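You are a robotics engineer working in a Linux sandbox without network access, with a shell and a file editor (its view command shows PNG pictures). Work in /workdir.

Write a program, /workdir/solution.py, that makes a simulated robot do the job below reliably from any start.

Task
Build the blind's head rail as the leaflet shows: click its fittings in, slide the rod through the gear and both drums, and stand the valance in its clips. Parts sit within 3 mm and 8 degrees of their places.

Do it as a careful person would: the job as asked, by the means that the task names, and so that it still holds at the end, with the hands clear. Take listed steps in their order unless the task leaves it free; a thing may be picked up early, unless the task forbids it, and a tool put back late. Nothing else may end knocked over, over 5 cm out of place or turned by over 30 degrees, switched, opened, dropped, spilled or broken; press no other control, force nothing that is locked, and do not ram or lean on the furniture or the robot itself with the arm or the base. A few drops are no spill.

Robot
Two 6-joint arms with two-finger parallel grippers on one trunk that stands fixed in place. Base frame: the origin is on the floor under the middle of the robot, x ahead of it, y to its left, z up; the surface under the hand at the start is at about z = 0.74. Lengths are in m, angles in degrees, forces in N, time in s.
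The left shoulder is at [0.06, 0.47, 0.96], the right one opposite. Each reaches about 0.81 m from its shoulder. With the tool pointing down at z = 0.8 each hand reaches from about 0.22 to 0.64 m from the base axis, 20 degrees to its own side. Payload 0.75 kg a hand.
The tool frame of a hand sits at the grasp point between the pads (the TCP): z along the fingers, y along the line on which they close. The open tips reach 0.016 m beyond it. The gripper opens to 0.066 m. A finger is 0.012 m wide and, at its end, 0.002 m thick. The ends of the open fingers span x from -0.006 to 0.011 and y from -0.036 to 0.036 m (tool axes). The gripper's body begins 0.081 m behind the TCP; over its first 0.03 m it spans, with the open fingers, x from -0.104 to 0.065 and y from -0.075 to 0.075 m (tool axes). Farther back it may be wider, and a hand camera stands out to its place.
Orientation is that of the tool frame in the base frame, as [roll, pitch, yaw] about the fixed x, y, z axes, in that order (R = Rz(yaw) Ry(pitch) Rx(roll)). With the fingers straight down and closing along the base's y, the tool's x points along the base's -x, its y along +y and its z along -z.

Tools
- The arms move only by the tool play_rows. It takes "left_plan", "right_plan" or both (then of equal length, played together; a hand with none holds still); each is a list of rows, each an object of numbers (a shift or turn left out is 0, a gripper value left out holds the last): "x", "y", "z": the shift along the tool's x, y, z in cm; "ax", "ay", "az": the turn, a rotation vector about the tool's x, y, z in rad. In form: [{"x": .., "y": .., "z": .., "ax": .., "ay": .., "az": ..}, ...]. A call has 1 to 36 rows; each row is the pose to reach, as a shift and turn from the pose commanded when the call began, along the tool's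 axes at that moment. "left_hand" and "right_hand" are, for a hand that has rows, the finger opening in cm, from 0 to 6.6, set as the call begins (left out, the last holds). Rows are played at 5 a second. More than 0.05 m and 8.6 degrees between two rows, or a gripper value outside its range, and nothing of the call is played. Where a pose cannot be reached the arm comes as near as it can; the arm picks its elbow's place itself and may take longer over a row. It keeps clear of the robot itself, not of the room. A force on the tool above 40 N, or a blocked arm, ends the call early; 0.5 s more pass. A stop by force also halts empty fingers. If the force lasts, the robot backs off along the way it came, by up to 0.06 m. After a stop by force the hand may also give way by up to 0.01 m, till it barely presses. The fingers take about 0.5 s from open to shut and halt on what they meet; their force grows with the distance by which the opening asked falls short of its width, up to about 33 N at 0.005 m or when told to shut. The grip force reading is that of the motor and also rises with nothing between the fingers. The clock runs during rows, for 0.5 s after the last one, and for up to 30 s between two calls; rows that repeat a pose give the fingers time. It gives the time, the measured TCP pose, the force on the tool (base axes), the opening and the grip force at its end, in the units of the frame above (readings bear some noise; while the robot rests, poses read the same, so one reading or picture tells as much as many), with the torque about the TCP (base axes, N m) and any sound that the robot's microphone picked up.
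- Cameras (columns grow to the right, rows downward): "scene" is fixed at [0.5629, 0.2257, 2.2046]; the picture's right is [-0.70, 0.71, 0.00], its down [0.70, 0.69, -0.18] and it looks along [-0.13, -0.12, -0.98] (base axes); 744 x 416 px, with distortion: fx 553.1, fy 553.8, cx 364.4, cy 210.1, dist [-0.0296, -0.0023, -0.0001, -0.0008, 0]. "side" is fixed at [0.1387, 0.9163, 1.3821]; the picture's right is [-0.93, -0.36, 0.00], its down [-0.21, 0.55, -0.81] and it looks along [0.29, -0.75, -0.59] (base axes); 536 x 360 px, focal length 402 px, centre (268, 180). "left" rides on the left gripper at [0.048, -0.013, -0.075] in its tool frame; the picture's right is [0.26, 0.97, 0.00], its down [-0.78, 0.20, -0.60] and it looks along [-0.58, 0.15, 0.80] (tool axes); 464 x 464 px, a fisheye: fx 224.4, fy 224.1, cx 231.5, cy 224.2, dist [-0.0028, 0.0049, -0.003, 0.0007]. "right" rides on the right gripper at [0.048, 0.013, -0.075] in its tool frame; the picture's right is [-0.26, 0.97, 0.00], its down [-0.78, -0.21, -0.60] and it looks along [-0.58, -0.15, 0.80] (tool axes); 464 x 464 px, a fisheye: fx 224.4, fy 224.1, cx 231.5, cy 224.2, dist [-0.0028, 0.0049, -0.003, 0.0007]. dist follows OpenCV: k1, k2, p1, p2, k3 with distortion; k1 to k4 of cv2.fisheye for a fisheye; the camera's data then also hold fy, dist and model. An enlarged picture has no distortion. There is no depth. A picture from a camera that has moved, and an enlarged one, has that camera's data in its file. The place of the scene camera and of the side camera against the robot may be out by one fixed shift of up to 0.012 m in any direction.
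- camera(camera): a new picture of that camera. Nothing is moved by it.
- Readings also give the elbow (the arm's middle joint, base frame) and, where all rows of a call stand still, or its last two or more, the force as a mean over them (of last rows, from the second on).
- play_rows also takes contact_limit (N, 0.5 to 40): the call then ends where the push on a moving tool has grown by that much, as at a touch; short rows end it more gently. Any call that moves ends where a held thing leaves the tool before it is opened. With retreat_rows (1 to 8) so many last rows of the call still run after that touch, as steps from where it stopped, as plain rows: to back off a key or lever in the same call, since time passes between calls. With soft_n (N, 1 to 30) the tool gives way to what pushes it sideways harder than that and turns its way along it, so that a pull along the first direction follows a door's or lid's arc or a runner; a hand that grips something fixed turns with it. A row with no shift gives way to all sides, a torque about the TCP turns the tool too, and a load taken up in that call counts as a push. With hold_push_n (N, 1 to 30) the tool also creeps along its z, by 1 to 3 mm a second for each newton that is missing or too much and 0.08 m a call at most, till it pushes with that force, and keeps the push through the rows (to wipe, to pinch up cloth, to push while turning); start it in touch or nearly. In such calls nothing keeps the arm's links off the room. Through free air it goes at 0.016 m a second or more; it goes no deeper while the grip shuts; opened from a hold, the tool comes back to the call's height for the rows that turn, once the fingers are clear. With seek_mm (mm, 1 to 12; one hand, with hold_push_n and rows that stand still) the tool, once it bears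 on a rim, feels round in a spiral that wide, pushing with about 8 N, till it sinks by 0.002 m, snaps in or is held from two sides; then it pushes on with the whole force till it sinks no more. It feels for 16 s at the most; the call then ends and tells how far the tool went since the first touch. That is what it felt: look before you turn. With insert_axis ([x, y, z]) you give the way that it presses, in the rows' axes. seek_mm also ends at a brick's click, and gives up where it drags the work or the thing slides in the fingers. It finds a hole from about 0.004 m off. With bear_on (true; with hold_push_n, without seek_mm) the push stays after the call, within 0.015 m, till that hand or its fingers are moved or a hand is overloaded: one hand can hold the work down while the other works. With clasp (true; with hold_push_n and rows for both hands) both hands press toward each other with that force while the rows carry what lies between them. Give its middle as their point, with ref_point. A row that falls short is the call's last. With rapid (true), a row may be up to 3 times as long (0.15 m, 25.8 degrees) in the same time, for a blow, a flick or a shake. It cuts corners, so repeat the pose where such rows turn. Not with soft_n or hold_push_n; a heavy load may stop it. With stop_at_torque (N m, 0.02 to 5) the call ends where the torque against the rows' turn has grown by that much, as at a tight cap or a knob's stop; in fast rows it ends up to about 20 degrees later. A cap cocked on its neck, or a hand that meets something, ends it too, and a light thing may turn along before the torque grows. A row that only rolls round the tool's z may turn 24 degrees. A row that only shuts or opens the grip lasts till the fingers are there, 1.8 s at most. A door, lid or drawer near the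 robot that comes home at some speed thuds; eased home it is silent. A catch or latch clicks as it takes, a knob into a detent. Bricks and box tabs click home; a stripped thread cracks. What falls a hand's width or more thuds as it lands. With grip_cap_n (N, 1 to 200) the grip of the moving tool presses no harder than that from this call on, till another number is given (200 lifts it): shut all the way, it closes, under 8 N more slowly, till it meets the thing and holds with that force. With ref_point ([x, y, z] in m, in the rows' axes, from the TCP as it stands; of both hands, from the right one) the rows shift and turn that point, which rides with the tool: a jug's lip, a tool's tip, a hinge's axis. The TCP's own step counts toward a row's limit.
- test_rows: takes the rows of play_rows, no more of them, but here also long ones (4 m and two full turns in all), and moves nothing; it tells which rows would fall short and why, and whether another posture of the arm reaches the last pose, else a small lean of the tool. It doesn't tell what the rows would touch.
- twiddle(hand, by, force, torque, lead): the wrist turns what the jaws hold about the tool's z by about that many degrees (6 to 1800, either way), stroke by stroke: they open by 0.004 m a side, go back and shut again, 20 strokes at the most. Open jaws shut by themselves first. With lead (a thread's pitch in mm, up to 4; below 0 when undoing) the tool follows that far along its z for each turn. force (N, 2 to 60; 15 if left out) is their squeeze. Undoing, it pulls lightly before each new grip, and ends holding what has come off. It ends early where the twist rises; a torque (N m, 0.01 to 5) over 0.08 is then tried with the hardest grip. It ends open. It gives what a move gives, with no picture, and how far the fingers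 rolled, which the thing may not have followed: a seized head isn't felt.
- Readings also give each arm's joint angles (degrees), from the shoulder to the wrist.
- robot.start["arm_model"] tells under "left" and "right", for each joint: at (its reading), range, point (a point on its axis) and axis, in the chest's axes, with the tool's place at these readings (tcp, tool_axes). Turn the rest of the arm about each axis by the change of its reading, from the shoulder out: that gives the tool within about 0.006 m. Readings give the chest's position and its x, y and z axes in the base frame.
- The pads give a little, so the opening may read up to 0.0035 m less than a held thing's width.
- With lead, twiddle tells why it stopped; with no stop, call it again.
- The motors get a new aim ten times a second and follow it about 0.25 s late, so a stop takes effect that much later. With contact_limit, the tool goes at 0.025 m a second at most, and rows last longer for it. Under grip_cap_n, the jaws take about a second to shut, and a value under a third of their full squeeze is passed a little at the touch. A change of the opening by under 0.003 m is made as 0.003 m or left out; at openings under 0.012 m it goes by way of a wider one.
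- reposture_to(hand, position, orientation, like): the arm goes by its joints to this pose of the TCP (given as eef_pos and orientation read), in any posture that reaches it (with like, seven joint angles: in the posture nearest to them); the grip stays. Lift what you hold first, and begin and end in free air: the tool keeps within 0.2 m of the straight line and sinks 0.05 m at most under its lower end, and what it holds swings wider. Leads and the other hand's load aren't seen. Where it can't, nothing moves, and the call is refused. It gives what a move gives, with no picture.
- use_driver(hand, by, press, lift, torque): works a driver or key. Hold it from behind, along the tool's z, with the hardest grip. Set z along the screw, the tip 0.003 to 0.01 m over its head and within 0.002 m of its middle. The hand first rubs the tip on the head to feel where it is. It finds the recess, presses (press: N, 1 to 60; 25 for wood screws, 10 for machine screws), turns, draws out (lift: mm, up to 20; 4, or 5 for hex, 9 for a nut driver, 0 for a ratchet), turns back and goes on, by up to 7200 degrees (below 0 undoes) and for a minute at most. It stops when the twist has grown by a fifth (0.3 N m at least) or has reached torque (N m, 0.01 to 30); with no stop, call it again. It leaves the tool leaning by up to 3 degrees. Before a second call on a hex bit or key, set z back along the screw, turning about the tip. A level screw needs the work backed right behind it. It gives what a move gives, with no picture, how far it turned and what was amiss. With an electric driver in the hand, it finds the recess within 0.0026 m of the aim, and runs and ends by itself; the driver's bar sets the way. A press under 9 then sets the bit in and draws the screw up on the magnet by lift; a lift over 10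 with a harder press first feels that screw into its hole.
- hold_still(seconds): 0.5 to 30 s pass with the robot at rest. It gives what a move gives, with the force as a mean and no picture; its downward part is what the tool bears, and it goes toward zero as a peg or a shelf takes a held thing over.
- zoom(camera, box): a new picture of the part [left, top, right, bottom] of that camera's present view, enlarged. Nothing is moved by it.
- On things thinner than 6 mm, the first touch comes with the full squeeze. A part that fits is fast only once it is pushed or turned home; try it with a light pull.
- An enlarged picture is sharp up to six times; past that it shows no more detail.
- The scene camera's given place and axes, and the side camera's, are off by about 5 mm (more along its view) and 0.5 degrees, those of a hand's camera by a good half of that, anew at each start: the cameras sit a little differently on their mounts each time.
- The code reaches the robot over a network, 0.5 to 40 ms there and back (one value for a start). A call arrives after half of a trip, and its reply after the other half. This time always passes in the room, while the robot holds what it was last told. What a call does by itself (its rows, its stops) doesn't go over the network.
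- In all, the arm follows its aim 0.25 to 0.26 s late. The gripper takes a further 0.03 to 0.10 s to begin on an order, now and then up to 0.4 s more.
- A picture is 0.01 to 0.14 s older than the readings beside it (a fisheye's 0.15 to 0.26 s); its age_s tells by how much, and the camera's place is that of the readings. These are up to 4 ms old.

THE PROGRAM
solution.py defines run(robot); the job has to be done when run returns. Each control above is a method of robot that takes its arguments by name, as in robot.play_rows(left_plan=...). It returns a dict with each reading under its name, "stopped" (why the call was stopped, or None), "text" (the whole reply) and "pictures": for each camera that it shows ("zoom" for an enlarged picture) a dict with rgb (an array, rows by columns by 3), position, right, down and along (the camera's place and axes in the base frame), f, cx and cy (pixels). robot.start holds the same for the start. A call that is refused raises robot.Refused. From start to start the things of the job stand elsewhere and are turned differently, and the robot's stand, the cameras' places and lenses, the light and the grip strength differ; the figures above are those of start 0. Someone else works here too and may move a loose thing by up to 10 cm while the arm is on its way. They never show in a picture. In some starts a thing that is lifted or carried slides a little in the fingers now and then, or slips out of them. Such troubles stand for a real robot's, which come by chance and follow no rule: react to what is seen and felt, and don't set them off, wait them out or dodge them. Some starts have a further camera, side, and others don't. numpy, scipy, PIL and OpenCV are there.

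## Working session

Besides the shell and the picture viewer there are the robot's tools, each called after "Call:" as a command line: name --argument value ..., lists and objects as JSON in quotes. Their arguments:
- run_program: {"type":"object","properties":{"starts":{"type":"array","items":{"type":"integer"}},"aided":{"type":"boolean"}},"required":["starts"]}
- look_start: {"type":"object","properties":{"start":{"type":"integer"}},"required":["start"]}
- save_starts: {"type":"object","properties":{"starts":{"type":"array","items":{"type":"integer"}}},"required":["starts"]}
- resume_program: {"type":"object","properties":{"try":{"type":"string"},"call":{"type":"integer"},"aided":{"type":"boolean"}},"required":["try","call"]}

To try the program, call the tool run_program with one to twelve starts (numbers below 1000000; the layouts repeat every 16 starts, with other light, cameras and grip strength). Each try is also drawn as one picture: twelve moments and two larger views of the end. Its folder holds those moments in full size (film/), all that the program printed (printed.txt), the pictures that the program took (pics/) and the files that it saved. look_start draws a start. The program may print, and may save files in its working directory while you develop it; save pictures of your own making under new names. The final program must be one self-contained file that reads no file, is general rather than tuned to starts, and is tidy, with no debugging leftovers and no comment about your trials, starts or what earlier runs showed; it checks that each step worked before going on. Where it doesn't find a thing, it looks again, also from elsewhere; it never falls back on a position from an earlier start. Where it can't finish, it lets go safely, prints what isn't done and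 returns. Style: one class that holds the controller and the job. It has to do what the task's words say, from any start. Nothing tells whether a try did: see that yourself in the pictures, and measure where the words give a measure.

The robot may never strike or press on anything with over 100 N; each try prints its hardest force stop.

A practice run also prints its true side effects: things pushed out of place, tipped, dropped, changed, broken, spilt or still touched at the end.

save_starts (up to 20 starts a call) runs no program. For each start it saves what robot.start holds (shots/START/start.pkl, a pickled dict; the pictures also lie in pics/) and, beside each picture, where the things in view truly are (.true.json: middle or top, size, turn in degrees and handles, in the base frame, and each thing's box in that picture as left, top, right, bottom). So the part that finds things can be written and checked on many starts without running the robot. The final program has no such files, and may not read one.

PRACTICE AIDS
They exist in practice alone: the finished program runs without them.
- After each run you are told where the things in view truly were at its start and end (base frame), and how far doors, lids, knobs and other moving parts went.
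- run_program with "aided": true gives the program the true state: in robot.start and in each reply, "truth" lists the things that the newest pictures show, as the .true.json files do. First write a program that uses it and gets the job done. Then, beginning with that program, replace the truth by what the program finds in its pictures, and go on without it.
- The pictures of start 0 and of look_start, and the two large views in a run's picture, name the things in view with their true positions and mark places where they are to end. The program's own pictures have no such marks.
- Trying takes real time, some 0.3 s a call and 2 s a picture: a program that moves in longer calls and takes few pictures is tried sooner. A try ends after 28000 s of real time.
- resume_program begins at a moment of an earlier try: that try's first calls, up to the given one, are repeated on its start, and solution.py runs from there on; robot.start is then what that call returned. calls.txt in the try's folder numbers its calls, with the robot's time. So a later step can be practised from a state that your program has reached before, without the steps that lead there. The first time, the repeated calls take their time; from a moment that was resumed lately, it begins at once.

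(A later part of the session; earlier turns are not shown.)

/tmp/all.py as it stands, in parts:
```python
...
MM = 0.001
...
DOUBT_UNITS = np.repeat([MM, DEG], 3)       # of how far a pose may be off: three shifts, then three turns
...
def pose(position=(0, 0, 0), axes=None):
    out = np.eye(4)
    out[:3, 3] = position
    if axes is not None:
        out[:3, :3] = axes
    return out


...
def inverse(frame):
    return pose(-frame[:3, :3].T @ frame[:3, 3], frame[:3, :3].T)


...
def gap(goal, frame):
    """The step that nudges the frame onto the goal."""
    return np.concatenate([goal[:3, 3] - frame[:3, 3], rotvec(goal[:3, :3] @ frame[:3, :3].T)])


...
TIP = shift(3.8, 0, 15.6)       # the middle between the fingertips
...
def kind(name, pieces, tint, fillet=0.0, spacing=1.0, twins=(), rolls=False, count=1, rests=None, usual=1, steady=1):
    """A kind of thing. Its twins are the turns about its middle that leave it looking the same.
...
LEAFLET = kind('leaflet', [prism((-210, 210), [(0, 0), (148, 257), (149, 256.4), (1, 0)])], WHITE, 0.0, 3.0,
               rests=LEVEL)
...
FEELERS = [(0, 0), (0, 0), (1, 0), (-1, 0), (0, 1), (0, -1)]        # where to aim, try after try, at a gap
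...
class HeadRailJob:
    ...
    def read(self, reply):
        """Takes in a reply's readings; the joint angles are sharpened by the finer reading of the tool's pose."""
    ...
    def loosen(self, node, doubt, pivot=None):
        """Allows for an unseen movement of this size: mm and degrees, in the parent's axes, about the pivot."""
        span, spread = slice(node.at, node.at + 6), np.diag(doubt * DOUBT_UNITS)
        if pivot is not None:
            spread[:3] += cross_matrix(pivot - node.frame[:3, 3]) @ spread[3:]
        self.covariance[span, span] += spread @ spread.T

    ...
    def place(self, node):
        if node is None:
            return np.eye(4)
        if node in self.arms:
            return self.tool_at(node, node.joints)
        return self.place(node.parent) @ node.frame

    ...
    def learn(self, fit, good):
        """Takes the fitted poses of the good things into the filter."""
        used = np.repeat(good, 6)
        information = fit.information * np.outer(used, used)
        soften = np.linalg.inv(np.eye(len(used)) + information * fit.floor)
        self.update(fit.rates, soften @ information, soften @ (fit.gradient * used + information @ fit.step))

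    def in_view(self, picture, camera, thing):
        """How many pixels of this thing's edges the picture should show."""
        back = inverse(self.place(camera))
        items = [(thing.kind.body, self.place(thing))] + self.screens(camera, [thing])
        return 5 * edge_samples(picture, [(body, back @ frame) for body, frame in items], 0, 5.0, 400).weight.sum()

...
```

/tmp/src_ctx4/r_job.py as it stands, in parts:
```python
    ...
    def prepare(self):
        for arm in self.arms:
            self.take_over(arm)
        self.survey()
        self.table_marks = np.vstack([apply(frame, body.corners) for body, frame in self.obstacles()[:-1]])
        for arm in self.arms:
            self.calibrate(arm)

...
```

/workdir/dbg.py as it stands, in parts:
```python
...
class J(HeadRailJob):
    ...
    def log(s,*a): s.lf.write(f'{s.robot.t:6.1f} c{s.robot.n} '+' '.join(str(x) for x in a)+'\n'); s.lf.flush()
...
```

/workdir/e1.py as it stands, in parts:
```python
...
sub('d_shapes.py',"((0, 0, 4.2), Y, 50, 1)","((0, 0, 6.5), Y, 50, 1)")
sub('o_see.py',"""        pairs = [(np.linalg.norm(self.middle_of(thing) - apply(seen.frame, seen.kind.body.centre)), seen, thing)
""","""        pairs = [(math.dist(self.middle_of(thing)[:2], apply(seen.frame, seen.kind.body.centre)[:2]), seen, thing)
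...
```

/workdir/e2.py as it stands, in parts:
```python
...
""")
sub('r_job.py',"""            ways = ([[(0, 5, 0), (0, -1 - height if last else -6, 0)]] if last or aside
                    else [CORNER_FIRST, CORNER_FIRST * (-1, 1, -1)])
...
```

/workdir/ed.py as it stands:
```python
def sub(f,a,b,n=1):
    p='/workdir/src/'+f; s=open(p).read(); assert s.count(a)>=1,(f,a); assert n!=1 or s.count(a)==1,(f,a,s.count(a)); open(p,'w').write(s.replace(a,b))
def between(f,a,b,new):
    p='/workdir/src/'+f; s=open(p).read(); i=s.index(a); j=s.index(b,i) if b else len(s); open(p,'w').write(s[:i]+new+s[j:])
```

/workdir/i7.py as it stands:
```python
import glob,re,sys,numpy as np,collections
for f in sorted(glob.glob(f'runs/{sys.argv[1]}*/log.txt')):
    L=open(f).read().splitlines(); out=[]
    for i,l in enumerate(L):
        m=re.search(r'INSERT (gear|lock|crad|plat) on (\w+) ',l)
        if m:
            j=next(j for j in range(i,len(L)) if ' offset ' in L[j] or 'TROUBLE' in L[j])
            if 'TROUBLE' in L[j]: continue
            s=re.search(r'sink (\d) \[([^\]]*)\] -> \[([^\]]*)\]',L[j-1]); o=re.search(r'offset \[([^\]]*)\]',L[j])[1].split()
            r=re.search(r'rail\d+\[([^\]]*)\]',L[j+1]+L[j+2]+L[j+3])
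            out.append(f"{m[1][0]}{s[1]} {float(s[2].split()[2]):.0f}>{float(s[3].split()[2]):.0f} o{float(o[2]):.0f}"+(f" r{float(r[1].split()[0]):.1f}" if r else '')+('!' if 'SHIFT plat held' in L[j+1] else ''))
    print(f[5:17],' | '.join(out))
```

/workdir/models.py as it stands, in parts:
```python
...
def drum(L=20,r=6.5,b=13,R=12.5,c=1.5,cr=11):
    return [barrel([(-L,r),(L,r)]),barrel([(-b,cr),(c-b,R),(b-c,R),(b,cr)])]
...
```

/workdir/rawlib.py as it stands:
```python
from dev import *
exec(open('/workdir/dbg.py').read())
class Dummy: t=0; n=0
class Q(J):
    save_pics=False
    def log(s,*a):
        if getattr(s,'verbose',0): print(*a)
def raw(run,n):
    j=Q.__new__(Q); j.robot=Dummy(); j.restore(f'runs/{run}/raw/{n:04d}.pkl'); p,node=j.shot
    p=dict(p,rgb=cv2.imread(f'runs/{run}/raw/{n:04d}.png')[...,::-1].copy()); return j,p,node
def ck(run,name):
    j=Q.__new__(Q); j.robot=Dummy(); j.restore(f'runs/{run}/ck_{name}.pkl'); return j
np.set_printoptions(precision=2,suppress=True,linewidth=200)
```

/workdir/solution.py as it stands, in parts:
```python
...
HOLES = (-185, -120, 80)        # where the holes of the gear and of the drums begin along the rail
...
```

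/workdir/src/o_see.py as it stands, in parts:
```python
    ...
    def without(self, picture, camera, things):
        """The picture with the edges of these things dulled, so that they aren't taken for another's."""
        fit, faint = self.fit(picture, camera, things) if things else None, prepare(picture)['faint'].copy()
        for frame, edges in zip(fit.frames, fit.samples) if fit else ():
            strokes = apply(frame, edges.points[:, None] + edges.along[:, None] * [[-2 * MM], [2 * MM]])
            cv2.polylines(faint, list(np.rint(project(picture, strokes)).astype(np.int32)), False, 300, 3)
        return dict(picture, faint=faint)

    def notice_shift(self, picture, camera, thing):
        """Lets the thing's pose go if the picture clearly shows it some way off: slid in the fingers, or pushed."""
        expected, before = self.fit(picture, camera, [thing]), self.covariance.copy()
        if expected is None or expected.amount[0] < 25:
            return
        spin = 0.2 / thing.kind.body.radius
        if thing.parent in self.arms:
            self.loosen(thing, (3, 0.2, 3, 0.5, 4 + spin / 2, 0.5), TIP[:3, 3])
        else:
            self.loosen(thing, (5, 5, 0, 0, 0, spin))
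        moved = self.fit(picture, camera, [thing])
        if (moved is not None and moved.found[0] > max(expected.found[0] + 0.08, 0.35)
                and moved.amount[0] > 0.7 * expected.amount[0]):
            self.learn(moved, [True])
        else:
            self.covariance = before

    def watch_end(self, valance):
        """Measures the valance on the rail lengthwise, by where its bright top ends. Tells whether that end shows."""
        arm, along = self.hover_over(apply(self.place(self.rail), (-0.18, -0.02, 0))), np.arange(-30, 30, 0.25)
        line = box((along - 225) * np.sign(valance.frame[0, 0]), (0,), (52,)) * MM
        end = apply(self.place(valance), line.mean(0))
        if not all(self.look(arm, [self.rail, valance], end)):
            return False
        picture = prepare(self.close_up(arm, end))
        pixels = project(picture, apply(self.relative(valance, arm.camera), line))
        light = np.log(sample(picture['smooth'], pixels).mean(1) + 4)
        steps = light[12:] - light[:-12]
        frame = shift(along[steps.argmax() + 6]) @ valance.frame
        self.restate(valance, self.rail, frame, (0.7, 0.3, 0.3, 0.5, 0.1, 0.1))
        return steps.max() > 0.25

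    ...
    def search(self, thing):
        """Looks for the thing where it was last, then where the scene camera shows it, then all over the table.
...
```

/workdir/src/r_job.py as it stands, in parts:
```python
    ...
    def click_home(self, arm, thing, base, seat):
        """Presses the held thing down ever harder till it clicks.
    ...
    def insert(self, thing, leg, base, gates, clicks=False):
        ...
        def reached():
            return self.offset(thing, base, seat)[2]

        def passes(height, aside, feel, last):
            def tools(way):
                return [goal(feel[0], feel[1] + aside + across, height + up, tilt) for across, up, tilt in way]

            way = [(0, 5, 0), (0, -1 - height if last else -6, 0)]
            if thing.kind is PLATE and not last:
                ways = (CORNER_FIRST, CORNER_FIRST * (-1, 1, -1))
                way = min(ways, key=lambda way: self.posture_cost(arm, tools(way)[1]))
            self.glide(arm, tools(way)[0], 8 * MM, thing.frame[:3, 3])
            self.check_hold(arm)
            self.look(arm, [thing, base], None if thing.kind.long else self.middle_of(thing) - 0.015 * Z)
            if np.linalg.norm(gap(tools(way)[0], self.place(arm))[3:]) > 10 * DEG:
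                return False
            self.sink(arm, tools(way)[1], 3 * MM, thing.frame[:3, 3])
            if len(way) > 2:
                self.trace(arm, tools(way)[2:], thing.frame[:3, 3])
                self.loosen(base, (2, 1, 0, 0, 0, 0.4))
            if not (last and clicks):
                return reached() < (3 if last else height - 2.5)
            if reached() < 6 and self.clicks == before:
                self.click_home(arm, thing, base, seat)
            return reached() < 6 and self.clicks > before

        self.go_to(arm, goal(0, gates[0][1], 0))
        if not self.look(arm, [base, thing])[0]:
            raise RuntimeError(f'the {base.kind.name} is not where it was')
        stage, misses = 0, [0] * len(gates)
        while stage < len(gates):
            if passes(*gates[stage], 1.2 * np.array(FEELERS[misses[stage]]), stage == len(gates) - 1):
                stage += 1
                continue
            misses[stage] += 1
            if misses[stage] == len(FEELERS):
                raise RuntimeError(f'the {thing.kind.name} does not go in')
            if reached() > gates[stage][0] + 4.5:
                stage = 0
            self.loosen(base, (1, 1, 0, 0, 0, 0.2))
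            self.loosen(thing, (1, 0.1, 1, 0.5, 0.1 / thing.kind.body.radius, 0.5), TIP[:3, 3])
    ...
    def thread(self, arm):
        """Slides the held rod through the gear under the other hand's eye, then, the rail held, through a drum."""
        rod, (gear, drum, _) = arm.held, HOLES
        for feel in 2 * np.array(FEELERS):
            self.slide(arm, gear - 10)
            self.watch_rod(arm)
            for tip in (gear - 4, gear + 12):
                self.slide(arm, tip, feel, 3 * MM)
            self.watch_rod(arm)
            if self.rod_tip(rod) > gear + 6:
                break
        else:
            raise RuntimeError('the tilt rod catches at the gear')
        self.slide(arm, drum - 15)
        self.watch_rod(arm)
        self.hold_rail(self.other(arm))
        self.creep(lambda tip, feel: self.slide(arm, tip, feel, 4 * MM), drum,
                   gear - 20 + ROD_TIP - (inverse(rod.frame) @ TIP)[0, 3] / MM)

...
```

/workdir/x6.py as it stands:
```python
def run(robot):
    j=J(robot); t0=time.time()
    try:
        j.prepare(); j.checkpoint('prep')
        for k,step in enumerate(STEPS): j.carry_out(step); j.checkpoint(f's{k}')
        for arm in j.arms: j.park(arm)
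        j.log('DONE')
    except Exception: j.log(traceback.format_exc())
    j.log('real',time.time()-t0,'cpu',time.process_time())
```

```bash
cd /workdir && python3 - <<'E'
from ed import *
between('o_see.py','    def notice_shift','    def watch_end','''    def notice_shift(self, picture, camera, thing):
        """Lets the thing's pose go if the picture clearly shows it some way off: slid in the fingers, or pushed."""
        expected, before, frame = self.fit(picture, camera, [thing]), self.covariance.copy(), thing.frame
        if expected is None or expected.amount[0] < 25:
            return
        spin, slides, fits = 0.2 / thing.kind.body.radius, [0 * Z], []
        if thing.parent in self.arms:
            self.loosen(thing, (3, 0.2, 3, 0.5, 4 + spin / 2, 0.5), TIP[:3, 3])
            if expected.found[0] < 0.45 and not thing.kind.long:
                slides += [-depth * MM * self.place(thing.parent)[2, :3] * (1, 0, 1) for depth in (8, 15)]
        else:
            self.loosen(thing, (5, 5, 0, 0, 0, spin))
        for slide in slides:
            thing.frame = pose(slide) @ frame
            fit = self.fit(picture, camera, [thing])
            if fit is not None and fit.amount[0] > 0.7 * expected.amount[0]:
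                fits.append((fit.found[0] - 0.09 * slide.any(), thing.frame, fit))
        found, thing.frame, fit = max(fits, key=lambda one: one[0], default=(0, frame, None))
        if found > max(expected.found[0] + 0.08, 0.35):
            self.learn(fit, [True])
        else:
            thing.frame, self.covariance = frame, before

''')
sub('r_job.py','''        def passes(height, aside, feel, last):
''','''        def latched():
            return clicks and self.clicks > before

        def passes(height, aside, feel, last):
''')
sub('r_job.py','''            if reached() < 6 and self.clicks == before:
                self.click_home(arm, thing, base, seat)
            return reached() < 6 and self.clicks > before
''','''            if reached() < 6 and not latched():
                self.click_home(arm, thing, base, seat)
            return latched()
''')
sub('r_job.py','''        while stage < len(gates):
            if passes(*gates[stage], 1.2 * np.array(FEELERS[misses[stage]]), stage == len(gates) - 1):
''','''        while stage < len(gates) and not latched():
            if passes(*gates[stage], 1.2 * np.array(FEELERS[misses[stage]]), stage == len(gates) - 1) or latched():
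''')
E
python3 mk.py dbg.py x6.py; cat > h18.py <<'E'
from rawlib import *
import glob,re,time
n=0
for f in sorted(glob.glob('runs/039_*/log.txt')+glob.glob('runs/036_*/log.txt')):
    run=f.split('/')[1]; held=None
    for l in open(f):
        m=re.search(r'PICK (\w+)',l)
        if m: held=m[1]
        m=re.search(r'c(\d+)\s+look\d+ (.*)',l)
        if not m or not held: continue
        q=re.search(r'\b'+held+r'(\d+)\[',m[2])
        if not q or int(q[1])>=46: continue
        try: j,p,cam=raw(run,int(m[1]))
        except Exception: continue
        t=cam.parent.held
        if t is None or t.kind.long: continue
        p=prepare(p); f0=t.frame.copy(); n+=1
        p=j.without(p,cam,[o for o in j.things if o.kind.long and not o.lost and o.kind is not LEAFLET and j.in_view(p,cam,o)>80][:3])
        j.notice_shift(p,cam,t); g=gap(inverse(TIP)@t.frame@inverse(f0)@TIP,np.eye(4))/DOUBT_UNITS
        if np.linalg.norm(g[:3])>4: print(run,m[1],held,q[1],g.round(1),flush=True)
print(n)
E
timeout 500 python3 h18.py
```

```text
036_start107 749 plat 38 [-7.  -0.2  8.1 -0.2  3.7 -1.9]
036_start107 837 plat 39 [-6.9 -0.2  7.9 -0.7  3.5 -1.5]
036_start107 906 plat 39 [-5.   0.6  6.8  0.  15.2 -0.1]
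039_start60 74 gear 31 [-3.2  0.1 17.8  0.1 -5.6  0.3]
039_start60 87 gear 31 [ 4.9  0.3 -4.7 -0.7  2.8 -0.5]
039_start60 101 gear 40 [-2.5 -0.  17.3  0.1 -1.7  0. ]
039_start60 107 gear 31 [-2.   0.2 16.9 -1.2  0.8 -0.2]
039_start60 111 gear 26 [-5.2 -0.1 18.   0.2  0.5  0.3]
039_start60 120 gear 28 [-4.7 -0.1 18.4  0.3 -3.2  0.6]
105
```

```bash
cd /workdir && for s in 56 57 58 59 61 62 63 65 66 70; do echo "== $s"; grep -E "TURN OVER|turned|DROP" runs/039_start$s/log.txt | head -5 | cut -c1-100; done; python3 i7.py 039; python3 - <<'E'
import glob,re
# every snap: how far above the seat did the program think the part was?
big=[]
n=0
for f in sorted(glob.glob('runs/03[3-9]_*/log.txt')):
    L=open(f).read().splitlines(); ins=None
    for i,l in enumerate(L):
        if 'INSERT' in l: ins=l
        if 'seated' in l or 'TROUBLE' in l: ins=None
        if 'SOUND' in l and 'snap' in l and ins:
            n+=1
            o=next((x for x in L[i+1:i+8] if 'offset' in x),None)
            if o:
                z=float(re.search(r'offset \[([^\]]*)\]',o)[1].split()[2])
                if z>4: big.append((f.split('/')[1],l.split()[1] if l[6]==' ' else l[:14],ins.split('INSERT')[1][:6],z,l.split('SOUND')[1]))
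print(n,*big,sep='\n')
E
```

```text
== 56
 554.1 c250 DROP cove
== 57
 479.3 c234 DROP cove
 902.2 c407 TURN OVER cove [0. 0. 1.]
 902.2 c407   turned [0. 0. 1.] False
 942.9 c420 TURN OVER cove [0. 0. 1.]
 942.9 c420   turned [0. 0. 1.] False
== 58
 629.1 c296 DROP cove
1674.7 c833 TURN OVER clip [ 1.  0. -0.]
1674.7 c833   turned [ 1.  0. -0.] False
== 59
 382.6 c174 TURN OVER crad [0. 0. 1.]
 382.6 c174   turned [0. 0. 1.] False
 711.1 c301 DROP cove
 851.3 c359 TURN OVER cove [-0.  0. -1.]
1003.0 c394   turned [0. 0. 1.] False
== 61
 558.3 c265 DROP cove
 717.1 c346 TURN OVER cove [-0. -0. -1.]
 877.1 c386   turned [ 0. -0.  1.] False
== 62
 487.2 c228 DROP cove
== 63
 488.9 c233 DROP cove
 628.1 c289 TURN OVER cove [ 0. -0. -1.]
 771.3 c327   turned [ 0. -0.  1.] False
== 65
 472.5 c223 DROP cove
== 66
 495.9 c236 DROP cove
== 70
 342.4 c153 TURN OVER crad [0. 0. 1.]
 342.4 c153   turned [0. 0. 1.] False
 666.1 c285 DROP cove
1615.1 c755 TURN OVER clip [1. 0. 0.]
1615.1 c755   turned [1. 0. 0.] False
039_start56/ g3 9>0 o31 r-0.5 | l4 11>1 o32 r0.4 | c1 10>4 o35 r0.3 | c4 10>2 o33 r1.1 | p4 10>0 o30 r-1.7 | p4 8>-2 o28 r-1.1
039_start57/ g4 10>-1 o30 r-0.0 | l1 13>1 o32 r0.4 | c4 10>0 o31 r0.2 | c1 10>1 o32 r0.7
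039_start58/ g1 10>1 o32 r0.7 | l2 10>2 o33 r-0.6 | c4 12>5 o36 r-1.1 | c1 10>-0 o31 r0.3 | p1 9>-2 o28 r-0.9 | p4 9>-1 o30 r-0.6 | p4 9>-1 o31 r-0.5
039_start59/ g1 10>-1 o30 r0.2 | l2 10>-2 o29 r-0.8 | c4 10>0 o31 r-0.4 | c1 11>0 o31 r-0.4 | p4 10>1 o35 r-2.7 | p1 12>1 o27 r0.8 | p4 9>-1 o29 r-0.5
039_start60/ g4 10>-0 o30 r-0.5
039_start61/ g1 10>0 o31 r-0.5 | l1 12>0 o31 r-0.5 | c4 9>-2 o29 r-0.5 | c2 12>-2 o30 r-0.1 | p2 10>-1 o30 r-0.3 | p1 6>-2 o29 r-0.2 | p1 6>2 o31 r-1.7
039_start62/ g1 11>0 o31 r-0.3 | l4 12>-1 o30 r-0.2 | c1 12>1 o32 r-0.2 | c4 13>3 o34 r-0.0 | p4 10>-0 o28 r-0.3 | p4 8>0 o30 r-1.1
039_start63/ g1 9>0 o31 r0.1 | l2 9>1 o32 r-0.1 | c1 11>0 o31 r0.1 | c4 14>2 o32 r-0.7 | p1 10>-0 o29 r-0.1 | p4 8>-1 o27 r0.5 | p3 10>1 o28 r0.3 | p4 9>-1 o28 r-1.6
039_start64/ g1 9>1 o32 r-0.3 | l4 10>-1 o30 r0.5 | c3 10>1 o32 r-0.4 | c2 13>-1 o30 r-0.1
039_start65/ g1 12>-0 o31 r-0.3 | l4 11>-0 o30 r-0.2 | c1 9>1 o32 r-0.2 | c4 12>-1 o30 r-0.5 | p1 10>-2 o28 r-0.5 | p4 8>0 o36 r-3.4 | p4 9>0 o30 r-0.5
039_start66/ g1 9>-0 o31 r0.5 | l2 10>-1 o30 r-0.3 | c4 11>-2 o29 r-0.5 | c4 10>-1 o30 r0.2 | p4 11>-2 o28 r-0.2 | p3 10>0 o29 r-0.4 | p4 8>2 o37 r-2.2 | p2 6>0 o29 r-1.6
039_start70/ g1 9>-1 o30 r-0.5 | l4 9>-2 o29 r-0.1 | c4 10>-4 o27 r-0.7 | c1 12>-1 o30 r0.7 | p2 4>-1 o28 r-0.9 | p3 10>-3 o26 r-1.9!
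505
('039_start60', 'c83', ' gear ', 17.2, ' heard: snap')
```

```bash
cd /workdir && sed -n '/DROP cove/,/c43[0-9] /p' runs/039_start57/log.txt | grep -E "NOTE|INSPECT|->|PICK|TROUBLE|ROOM|PUT|look.*cove[0-9]+\[" | grep -v sink | cut -c1-150 | head -50; ls runs/039_start57/ov | tail -3
```

```text
 480.8 c235   fingers 66.0 -> 65.9
 480.8 c235 TROUBLE the drum cover has slipped from the fingers
 483.4 c237 INSPECT cove [304.8 -18.1 740. ]
 504.9 c244   -> False
 516.1 c255   NOTE cove [304.9 -18.1 822.3] -> [376.3 -32.3 749.9] up [0. 0. 1.] m2.6
 516.1 c255 INSPECT cove [376.3 -32.3 749.9]
 533.3 c260   -> False
 533.3 c260 INSPECT cove [300.  50. 740.]
 554.7 c267   -> False
 554.7 c267 INSPECT cove [ 300. -125.  740.]
 575.8 c274   -> False
 575.8 c274 INSPECT cove [460.  50. 740.]
 596.4 c281   -> False
 596.4 c281 INSPECT cove [ 460. -125.  740.]
 616.3 c288   -> False
 616.3 c288 INSPECT cove [300. 225. 740.]
 636.4 c295   -> False
 636.4 c295 INSPECT cove [ 300. -300.  740.]
 655.5 c300   look60 cove72[0.5 0.9 0.3] rail51[0.3 0.8 0.5] clip58
 655.5 c302   -> False
 655.5 c302 INSPECT cove [460. 225. 740.]
 673.7 c309   -> False
 673.7 c309 INSPECT cove [ 460. -300.  740.]
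 691.1 c314   look62 rail59[-0.6  0.2 -0.5] cove76[-0.8  0.3 -0.4] lock66
 691.1 c316   -> False
 691.1 c316 INSPECT cove [620.  50. 740.]
 708.0 c322   -> False
 708.0 c322 INSPECT cove [ 620. -125.  740.]
 726.2 c329   -> False
 726.2 c329 INSPECT cove [620. 225. 740.]
 744.0 c335   -> False
 744.0 c335 INSPECT cove [300. 400. 740.]
 749.8 c339   -> False
 749.8 c339 INSPECT cove [ 620. -300.  740.]
 764.9 c344   -> False
 764.9 c344 INSPECT cove [460. 400. 740.]
 779.5 c349   -> False
 779.5 c349 INSPECT cove [620. 400. 740.]
 783.5 c353   NOTE cove [376.4 -32.2 749.9] -> [706.2 320.4 749.9] up [0. 0. 1.] m2.5
 783.5 c354   look70 cove55[-0.1  0.1 -0. ]
 783.5 c354   -> True
 783.5 c354 PICK cove right w10 o26 tw0 final0 cost2.0 [ 432.7 -203.1  749.9] z [  0.   0. -10.]
 807.3 c358   look71 cove69[ 0.4 -0.   0.1] rail60[0.5 0.1 0.3] plat88 plat71
 812.4 c361   fingers 0.0 -> 9.0
 815.3 c363   look72 cove48[ 0.1 -1.1 -0.1]
 815.3 c363 PUT cove [290. -40. 740.]
 826.2 c366   look73 cove49[0.1 0.  0. ] boar84[ 0.6 -0.7 -0.4] rail11 clip81
 831.8 c369   fingers 25.0 -> 24.8
 845.5 c381 PICK cove left w10 o26 tw0 final1 cost0.3 [290.  -40.  749.9] z [ -0.  -0. -10.]
 861.6 c384   look74 cove79[-0.2 -0.4  2.2] clip73[-0.3 -0.8  2.6] clip86 boar71
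076.jpg
077.jpg
078.jpg
```

```bash
cd /workdir && python3 - <<'E'
import glob,re,numpy as np
rows=[]
for f in sorted(glob.glob('runs/03[3-9]_*/log.txt')):
    L=open(f).read().splitlines(); out=[]
    for i,l in enumerate(L):
        m=re.search(r'slide -189 \[([^\]]*)\]',l)
        if m:
            a=np.array(m[1].split(),float); w=next(x for x in L[i+1:] if 'watched' in x); b=np.array(re.search(r'\[([^\]]*)\]',w)[1].split(),float)
            out.append((a[1],round(a[2]-23.7,1),b[0]>-179))
    if out: rows.append(out); 
    if len(out)>1: print(f.split('/')[1],[(float(a),float(b),int(c)) for a,b,c in out])
first=np.array([r[0] for r in rows]); print(len(rows),first.mean(0),first.std(0))
E
grep -h TROUBLE runs/03[369]_*/log.txt | sed 's/.*TROUBLE //' | sort | uniq -c | sort -rn | head -30
```

```text
036_start100 [(-1.8, -5.4, 0), (0.7, -0.4, 1)]
036_start107 [(-1.0, -4.9, 0), (-0.6, -0.8, 1)]
036_start98 [(-1.6, -3.5, 0), (0.2, -1.4, 0), (3.5, -0.4, 0), (-1.7, -3.4, 0), (-1.3, -2.6, 0), (0.3, -2.2, 1)]
038_start50 [(-2.3, -3.5, 0), (-0.2, -3.2, 0), (1.4, 0.5, 1)]
039_start63 [(-0.5, -0.7, 0), (1.0, -0.3, 1)]
039_start66 [(-0.8, -2.5, 0), (-0.1, -1.3, 0), (-1.4, -2.3, 0), (-6.2, -3.0, 0), (-0.6, -2.5, 0), (0.3, -4.0, 0), (-3.0, -2.6, 1)]
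34 [-0.54117647 -1.49705882  0.82352941] [1.23123985 1.61418078 0.38122004]
     33 it does not click this way up
     18 no way was found to bring the right drum cover to its place
     11 the drum cover has slipped from the fingers
     10 the drum cover is nowhere to be seen
     10 no way was found to bring the right valance clip to its place
      9 the tilt gear is nowhere to be seen
      8 the fingers missed the valance
      8 the end plate does not go in
      4 the fingers missed the drum cover
      3 the left arm was stopped: stopped in row 29 (left hand): the arm was blocked; the commanded pose is now the measured one
      2 the valance is not in its place
      2 the valance clip is not where it was
      2 the tilt gear does not go in
      2 the right arm was stopped: out of reach
      2 the ladder drum is not where it was
      2 the fingers missed the valance clip
      2 the drum cradle does not go in
      1 the tilt rod does not go all the way in
      1 the tilt rod catches at the gear
      1 the tilt gear is not where it was
      1 the left arm was stopped: stopped in row 6 (left hand): the held thing left the tool; the commanded pose is now the measured one
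      1 the left arm was stopped: stopped in row 5 (left hand): the held thing left the tool; the commanded pose is now the measured one
      1 the left arm was stopped: out of reach
      1 the fingers missed the tilt gear
      1 the fingers missed the ladder drum
      1 the drum cover is not where it was
```

```bash
cd /workdir && python3 - <<'E'
import glob,re,numpy as np
ok=[];bad=[]
for f in sorted(glob.glob('runs/0[23][0-9]_*/log.txt')):
    L=open(f).read().splitlines()
    for i,l in enumerate(L):
        m=re.search(r'slide -189 \[([^\]]*)\]',l)
        if m:
            a=np.array(m[1].split(),float); w=next((x for x in L[i+1:] if 'watched' in x),None)
            if not w: continue
            b=np.array(re.search(r'\[([^\]]*)\]',w)[1].split(),float)
            (ok if b[0]>-179 else bad).append(round(a[2]-23.7,1))
print(np.sort(ok)); print(np.sort(bad))
E
grep -h -B6 -A3 "OUT OF REACH" runs/039_start56/log.txt runs/039_start61/log.txt | cut -c1-140; grep -n "def strain" -A22 src/c_arm.py
```

```text
[-4.1 -3.7 -3.6 -3.3 -2.9 -2.8 -2.8 -2.7 -2.6 -2.6 -2.5 -2.4 -2.4 -2.2
 -2.2 -2.2 -2.1 -1.9 -1.7 -1.7 -1.6 -1.5 -1.5 -1.5 -1.5 -1.4 -1.3 -1.3
 -1.2 -1.2 -1.1 -1.1 -1.  -1.  -1.  -0.9 -0.9 -0.9 -0.8 -0.8 -0.8 -0.7
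 -0.6 -0.5 -0.4 -0.4 -0.4 -0.4 -0.3 -0.3 -0.2 -0.1 -0.1  0.   0.   0.
  0.   0.2  0.2  0.2  0.2  0.3  0.3  0.3  0.3  0.4  0.5  0.5  0.5  1.2
  1.6]
[-5.4 -4.9 -4.  -3.5 -3.5 -3.4 -3.3 -3.2 -3.  -2.6 -2.5 -2.5 -2.4 -2.3
 -2.2 -2.1 -2.  -1.8 -1.4 -1.3 -1.1 -0.9 -0.7 -0.6 -0.4]
1254.8 c599 PUT clip [370.9 -64.  747.9]
1261.7 c601   look130 clip77[-0.  0.  0.] boar76[-0.5 -0.7 -0.3] rail90
1267.2 c604   sink 2 [-1.2  1.9  9. ] -> [-0.1 -0.2  2.  -0.2  0.2  0. ] 0.78
1268.5 c605   fingers 24.6 -> 24.4
1271.3 c606 PICK clip right w9 o25 tw0 final1 cost2.4 [350.  -60.  747.9] z [ 6.6 -2.4 -7.1]
1294.0 c611   look131 clip77[-2.5  0.  -1.3] rail79[-1.1 -0.4 -1.2] cove70 lock52
1295.1 c612 OUT OF REACH
1295.8 c613 TROUBLE the right arm was stopped: out of reach
1298.5 c615 SURVEY
1310.0 c627   lost []
--
 498.4 c234   look53 rail71[-0.1  0.3 -0. ] drum49[-0.5  0.6 -0.2] crad43 lock47 rod70
 498.4 c234   seated True [99.5 -0.3 23.5] [-0.4 -0.3  0.2]
 498.4 c234   offset [-0.3 -0.3 -0.3] [-0.4 -0.3  0.2]
 498.4 c234 CHECKPOINT s5 rail [475.4 199.4 740.2]
 498.4 c234 PICK cove left w10 o26 tw0 final1 cost0.3 [253.8 318.4 749.9] z [ 0.2  1.3 -9.9]
 506.4 c236   look54 cove81[ 1.  -0.6 -0.3] boar70[ 0.6 -0.3 -0.1]
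 513.4 c241 OUT OF REACH
 514.1 c242 TROUBLE the left arm was stopped: out of reach
 518.2 c244 SURVEY
 528.1 c255   lost []
69:def strain(chain, q):
70-    """How awkward these postures are; infinite for those that leave no room to correct."""
71-    low, high = chain.low + 8 * DEG, chain.high - 8 * DEG
72-    low[[0, 2, 4]], high[:2] = (-100 * DEG, 16 * DEG + chain.kink, 13 * DEG), (100 * DEG, chain.high[1] - 2.5 * DEG)
73-    spare = np.minimum(q - low, high - q).min(-1)
74-    cost = np.maximum(1 - spare / (22 * DEG), 0) ** 2 + np.maximum(1 - spare / (4 * DEG), 0)
75-    return np.where(spare > 0, cost, np.inf)
76-
77-
78-def sag(chain, q):
79-    """How far the arm's own weight bends each joint past its aim."""
80-    tool, axes, points = links(chain, q)
81-    shoulder, _, elbow, wrist = points[:4]
82-    hand = wrist + 0.105 * tool[:3, 2] - 0.007 * tool[:3, 0]
83-    weights = np.array([[0, 0, 0], [5.6, 5.0, 4.9], [0, 5.0, 4.9], [0, 0, 4.9], [0, 0, 4.9], [0, 0, 4.9]])
84-    centres = np.array([shoulder + 0.67 * (elbow - shoulder), elbow + 0.62 * (wrist - elbow), hand])
85-    levers = weights @ centres - weights.sum(1, keepdims=True) * points
86-    return GIVE * (axes[:, 1] * levers[:, 0] - axes[:, 0] * levers[:, 1])
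```

```bash
cd /workdir && python3 - <<'E'
from ed import *
sub('r_job.py','''        """Slides the held rod through the gear under the other hand's eye, then, the rail held, through a drum."""
        rod, (gear, drum, _) = arm.held, HOLES
        for feel in 2 * np.array(FEELERS):
''','''        """Slides the held rod through the gear under the other hand's eye, then, the rail held, through a drum.

        It aims a little high at the gear, because the soft arm comes to rest low.
        """
        rod, (gear, drum, _) = arm.held, HOLES
        for feel in 2 * np.array(FEELERS) + (0, 1.2):
''')
E
python3 mk.py && python3 lint.py; awk 'length>120' solution.py; mkdir -p bak/src_ctx14b && cp src/*.py bak/src_ctx14b/; python3 mk.py dbg.py x6.py && python3 -c "import solution"
```

```text
unused local ys box 82
unused local zs box 82
unused local outline prism 86
unused local y barrel 91
unused local z barrel 91
unused local angles barrel 91
unused local slope genexpr 288
unused local step visible 336
unused local most visible 336
unused local scene visible 336
unused local scatter coarse_guesses 402
unused local y0 hand_probes 551
unused local y1 hand_probes 551
unused local rest placings 633
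unused local turns presses 771
unused local rest sighting 960
unused local free find_things 987
unused local somewhere __init__ 1026
unused local start bear_down 1163
unused local torques bear_down 1163
unused local arm fingers 1292
unused local but screens 1296
unused local back fit 1307
unused local back in_view 1329
unused local least measure 1335
unused local held look 1363
unused local but obstacles 1544
unused local spots stations 1590
unused local others stations 1590
unused local corners stations 1590
unused local near ways_to_hold 1598
unused local tool plan 1610
unused local width plan 1610
unused local sweep places_aside 1702
unused local move rooms 1720
unused local others standing_places 1729
unused local line standing_places 1729
unused local rolls seats 1877
unused local seat seats 1877
unused local lined_up start_rod 2119
unused globals {'finger_pieces', 'run', 'side'}
unused methods {'__init__'} classes 1
unread fields {None, 'twists'}
unknown self attrs set()
lines 2271 long 0
```

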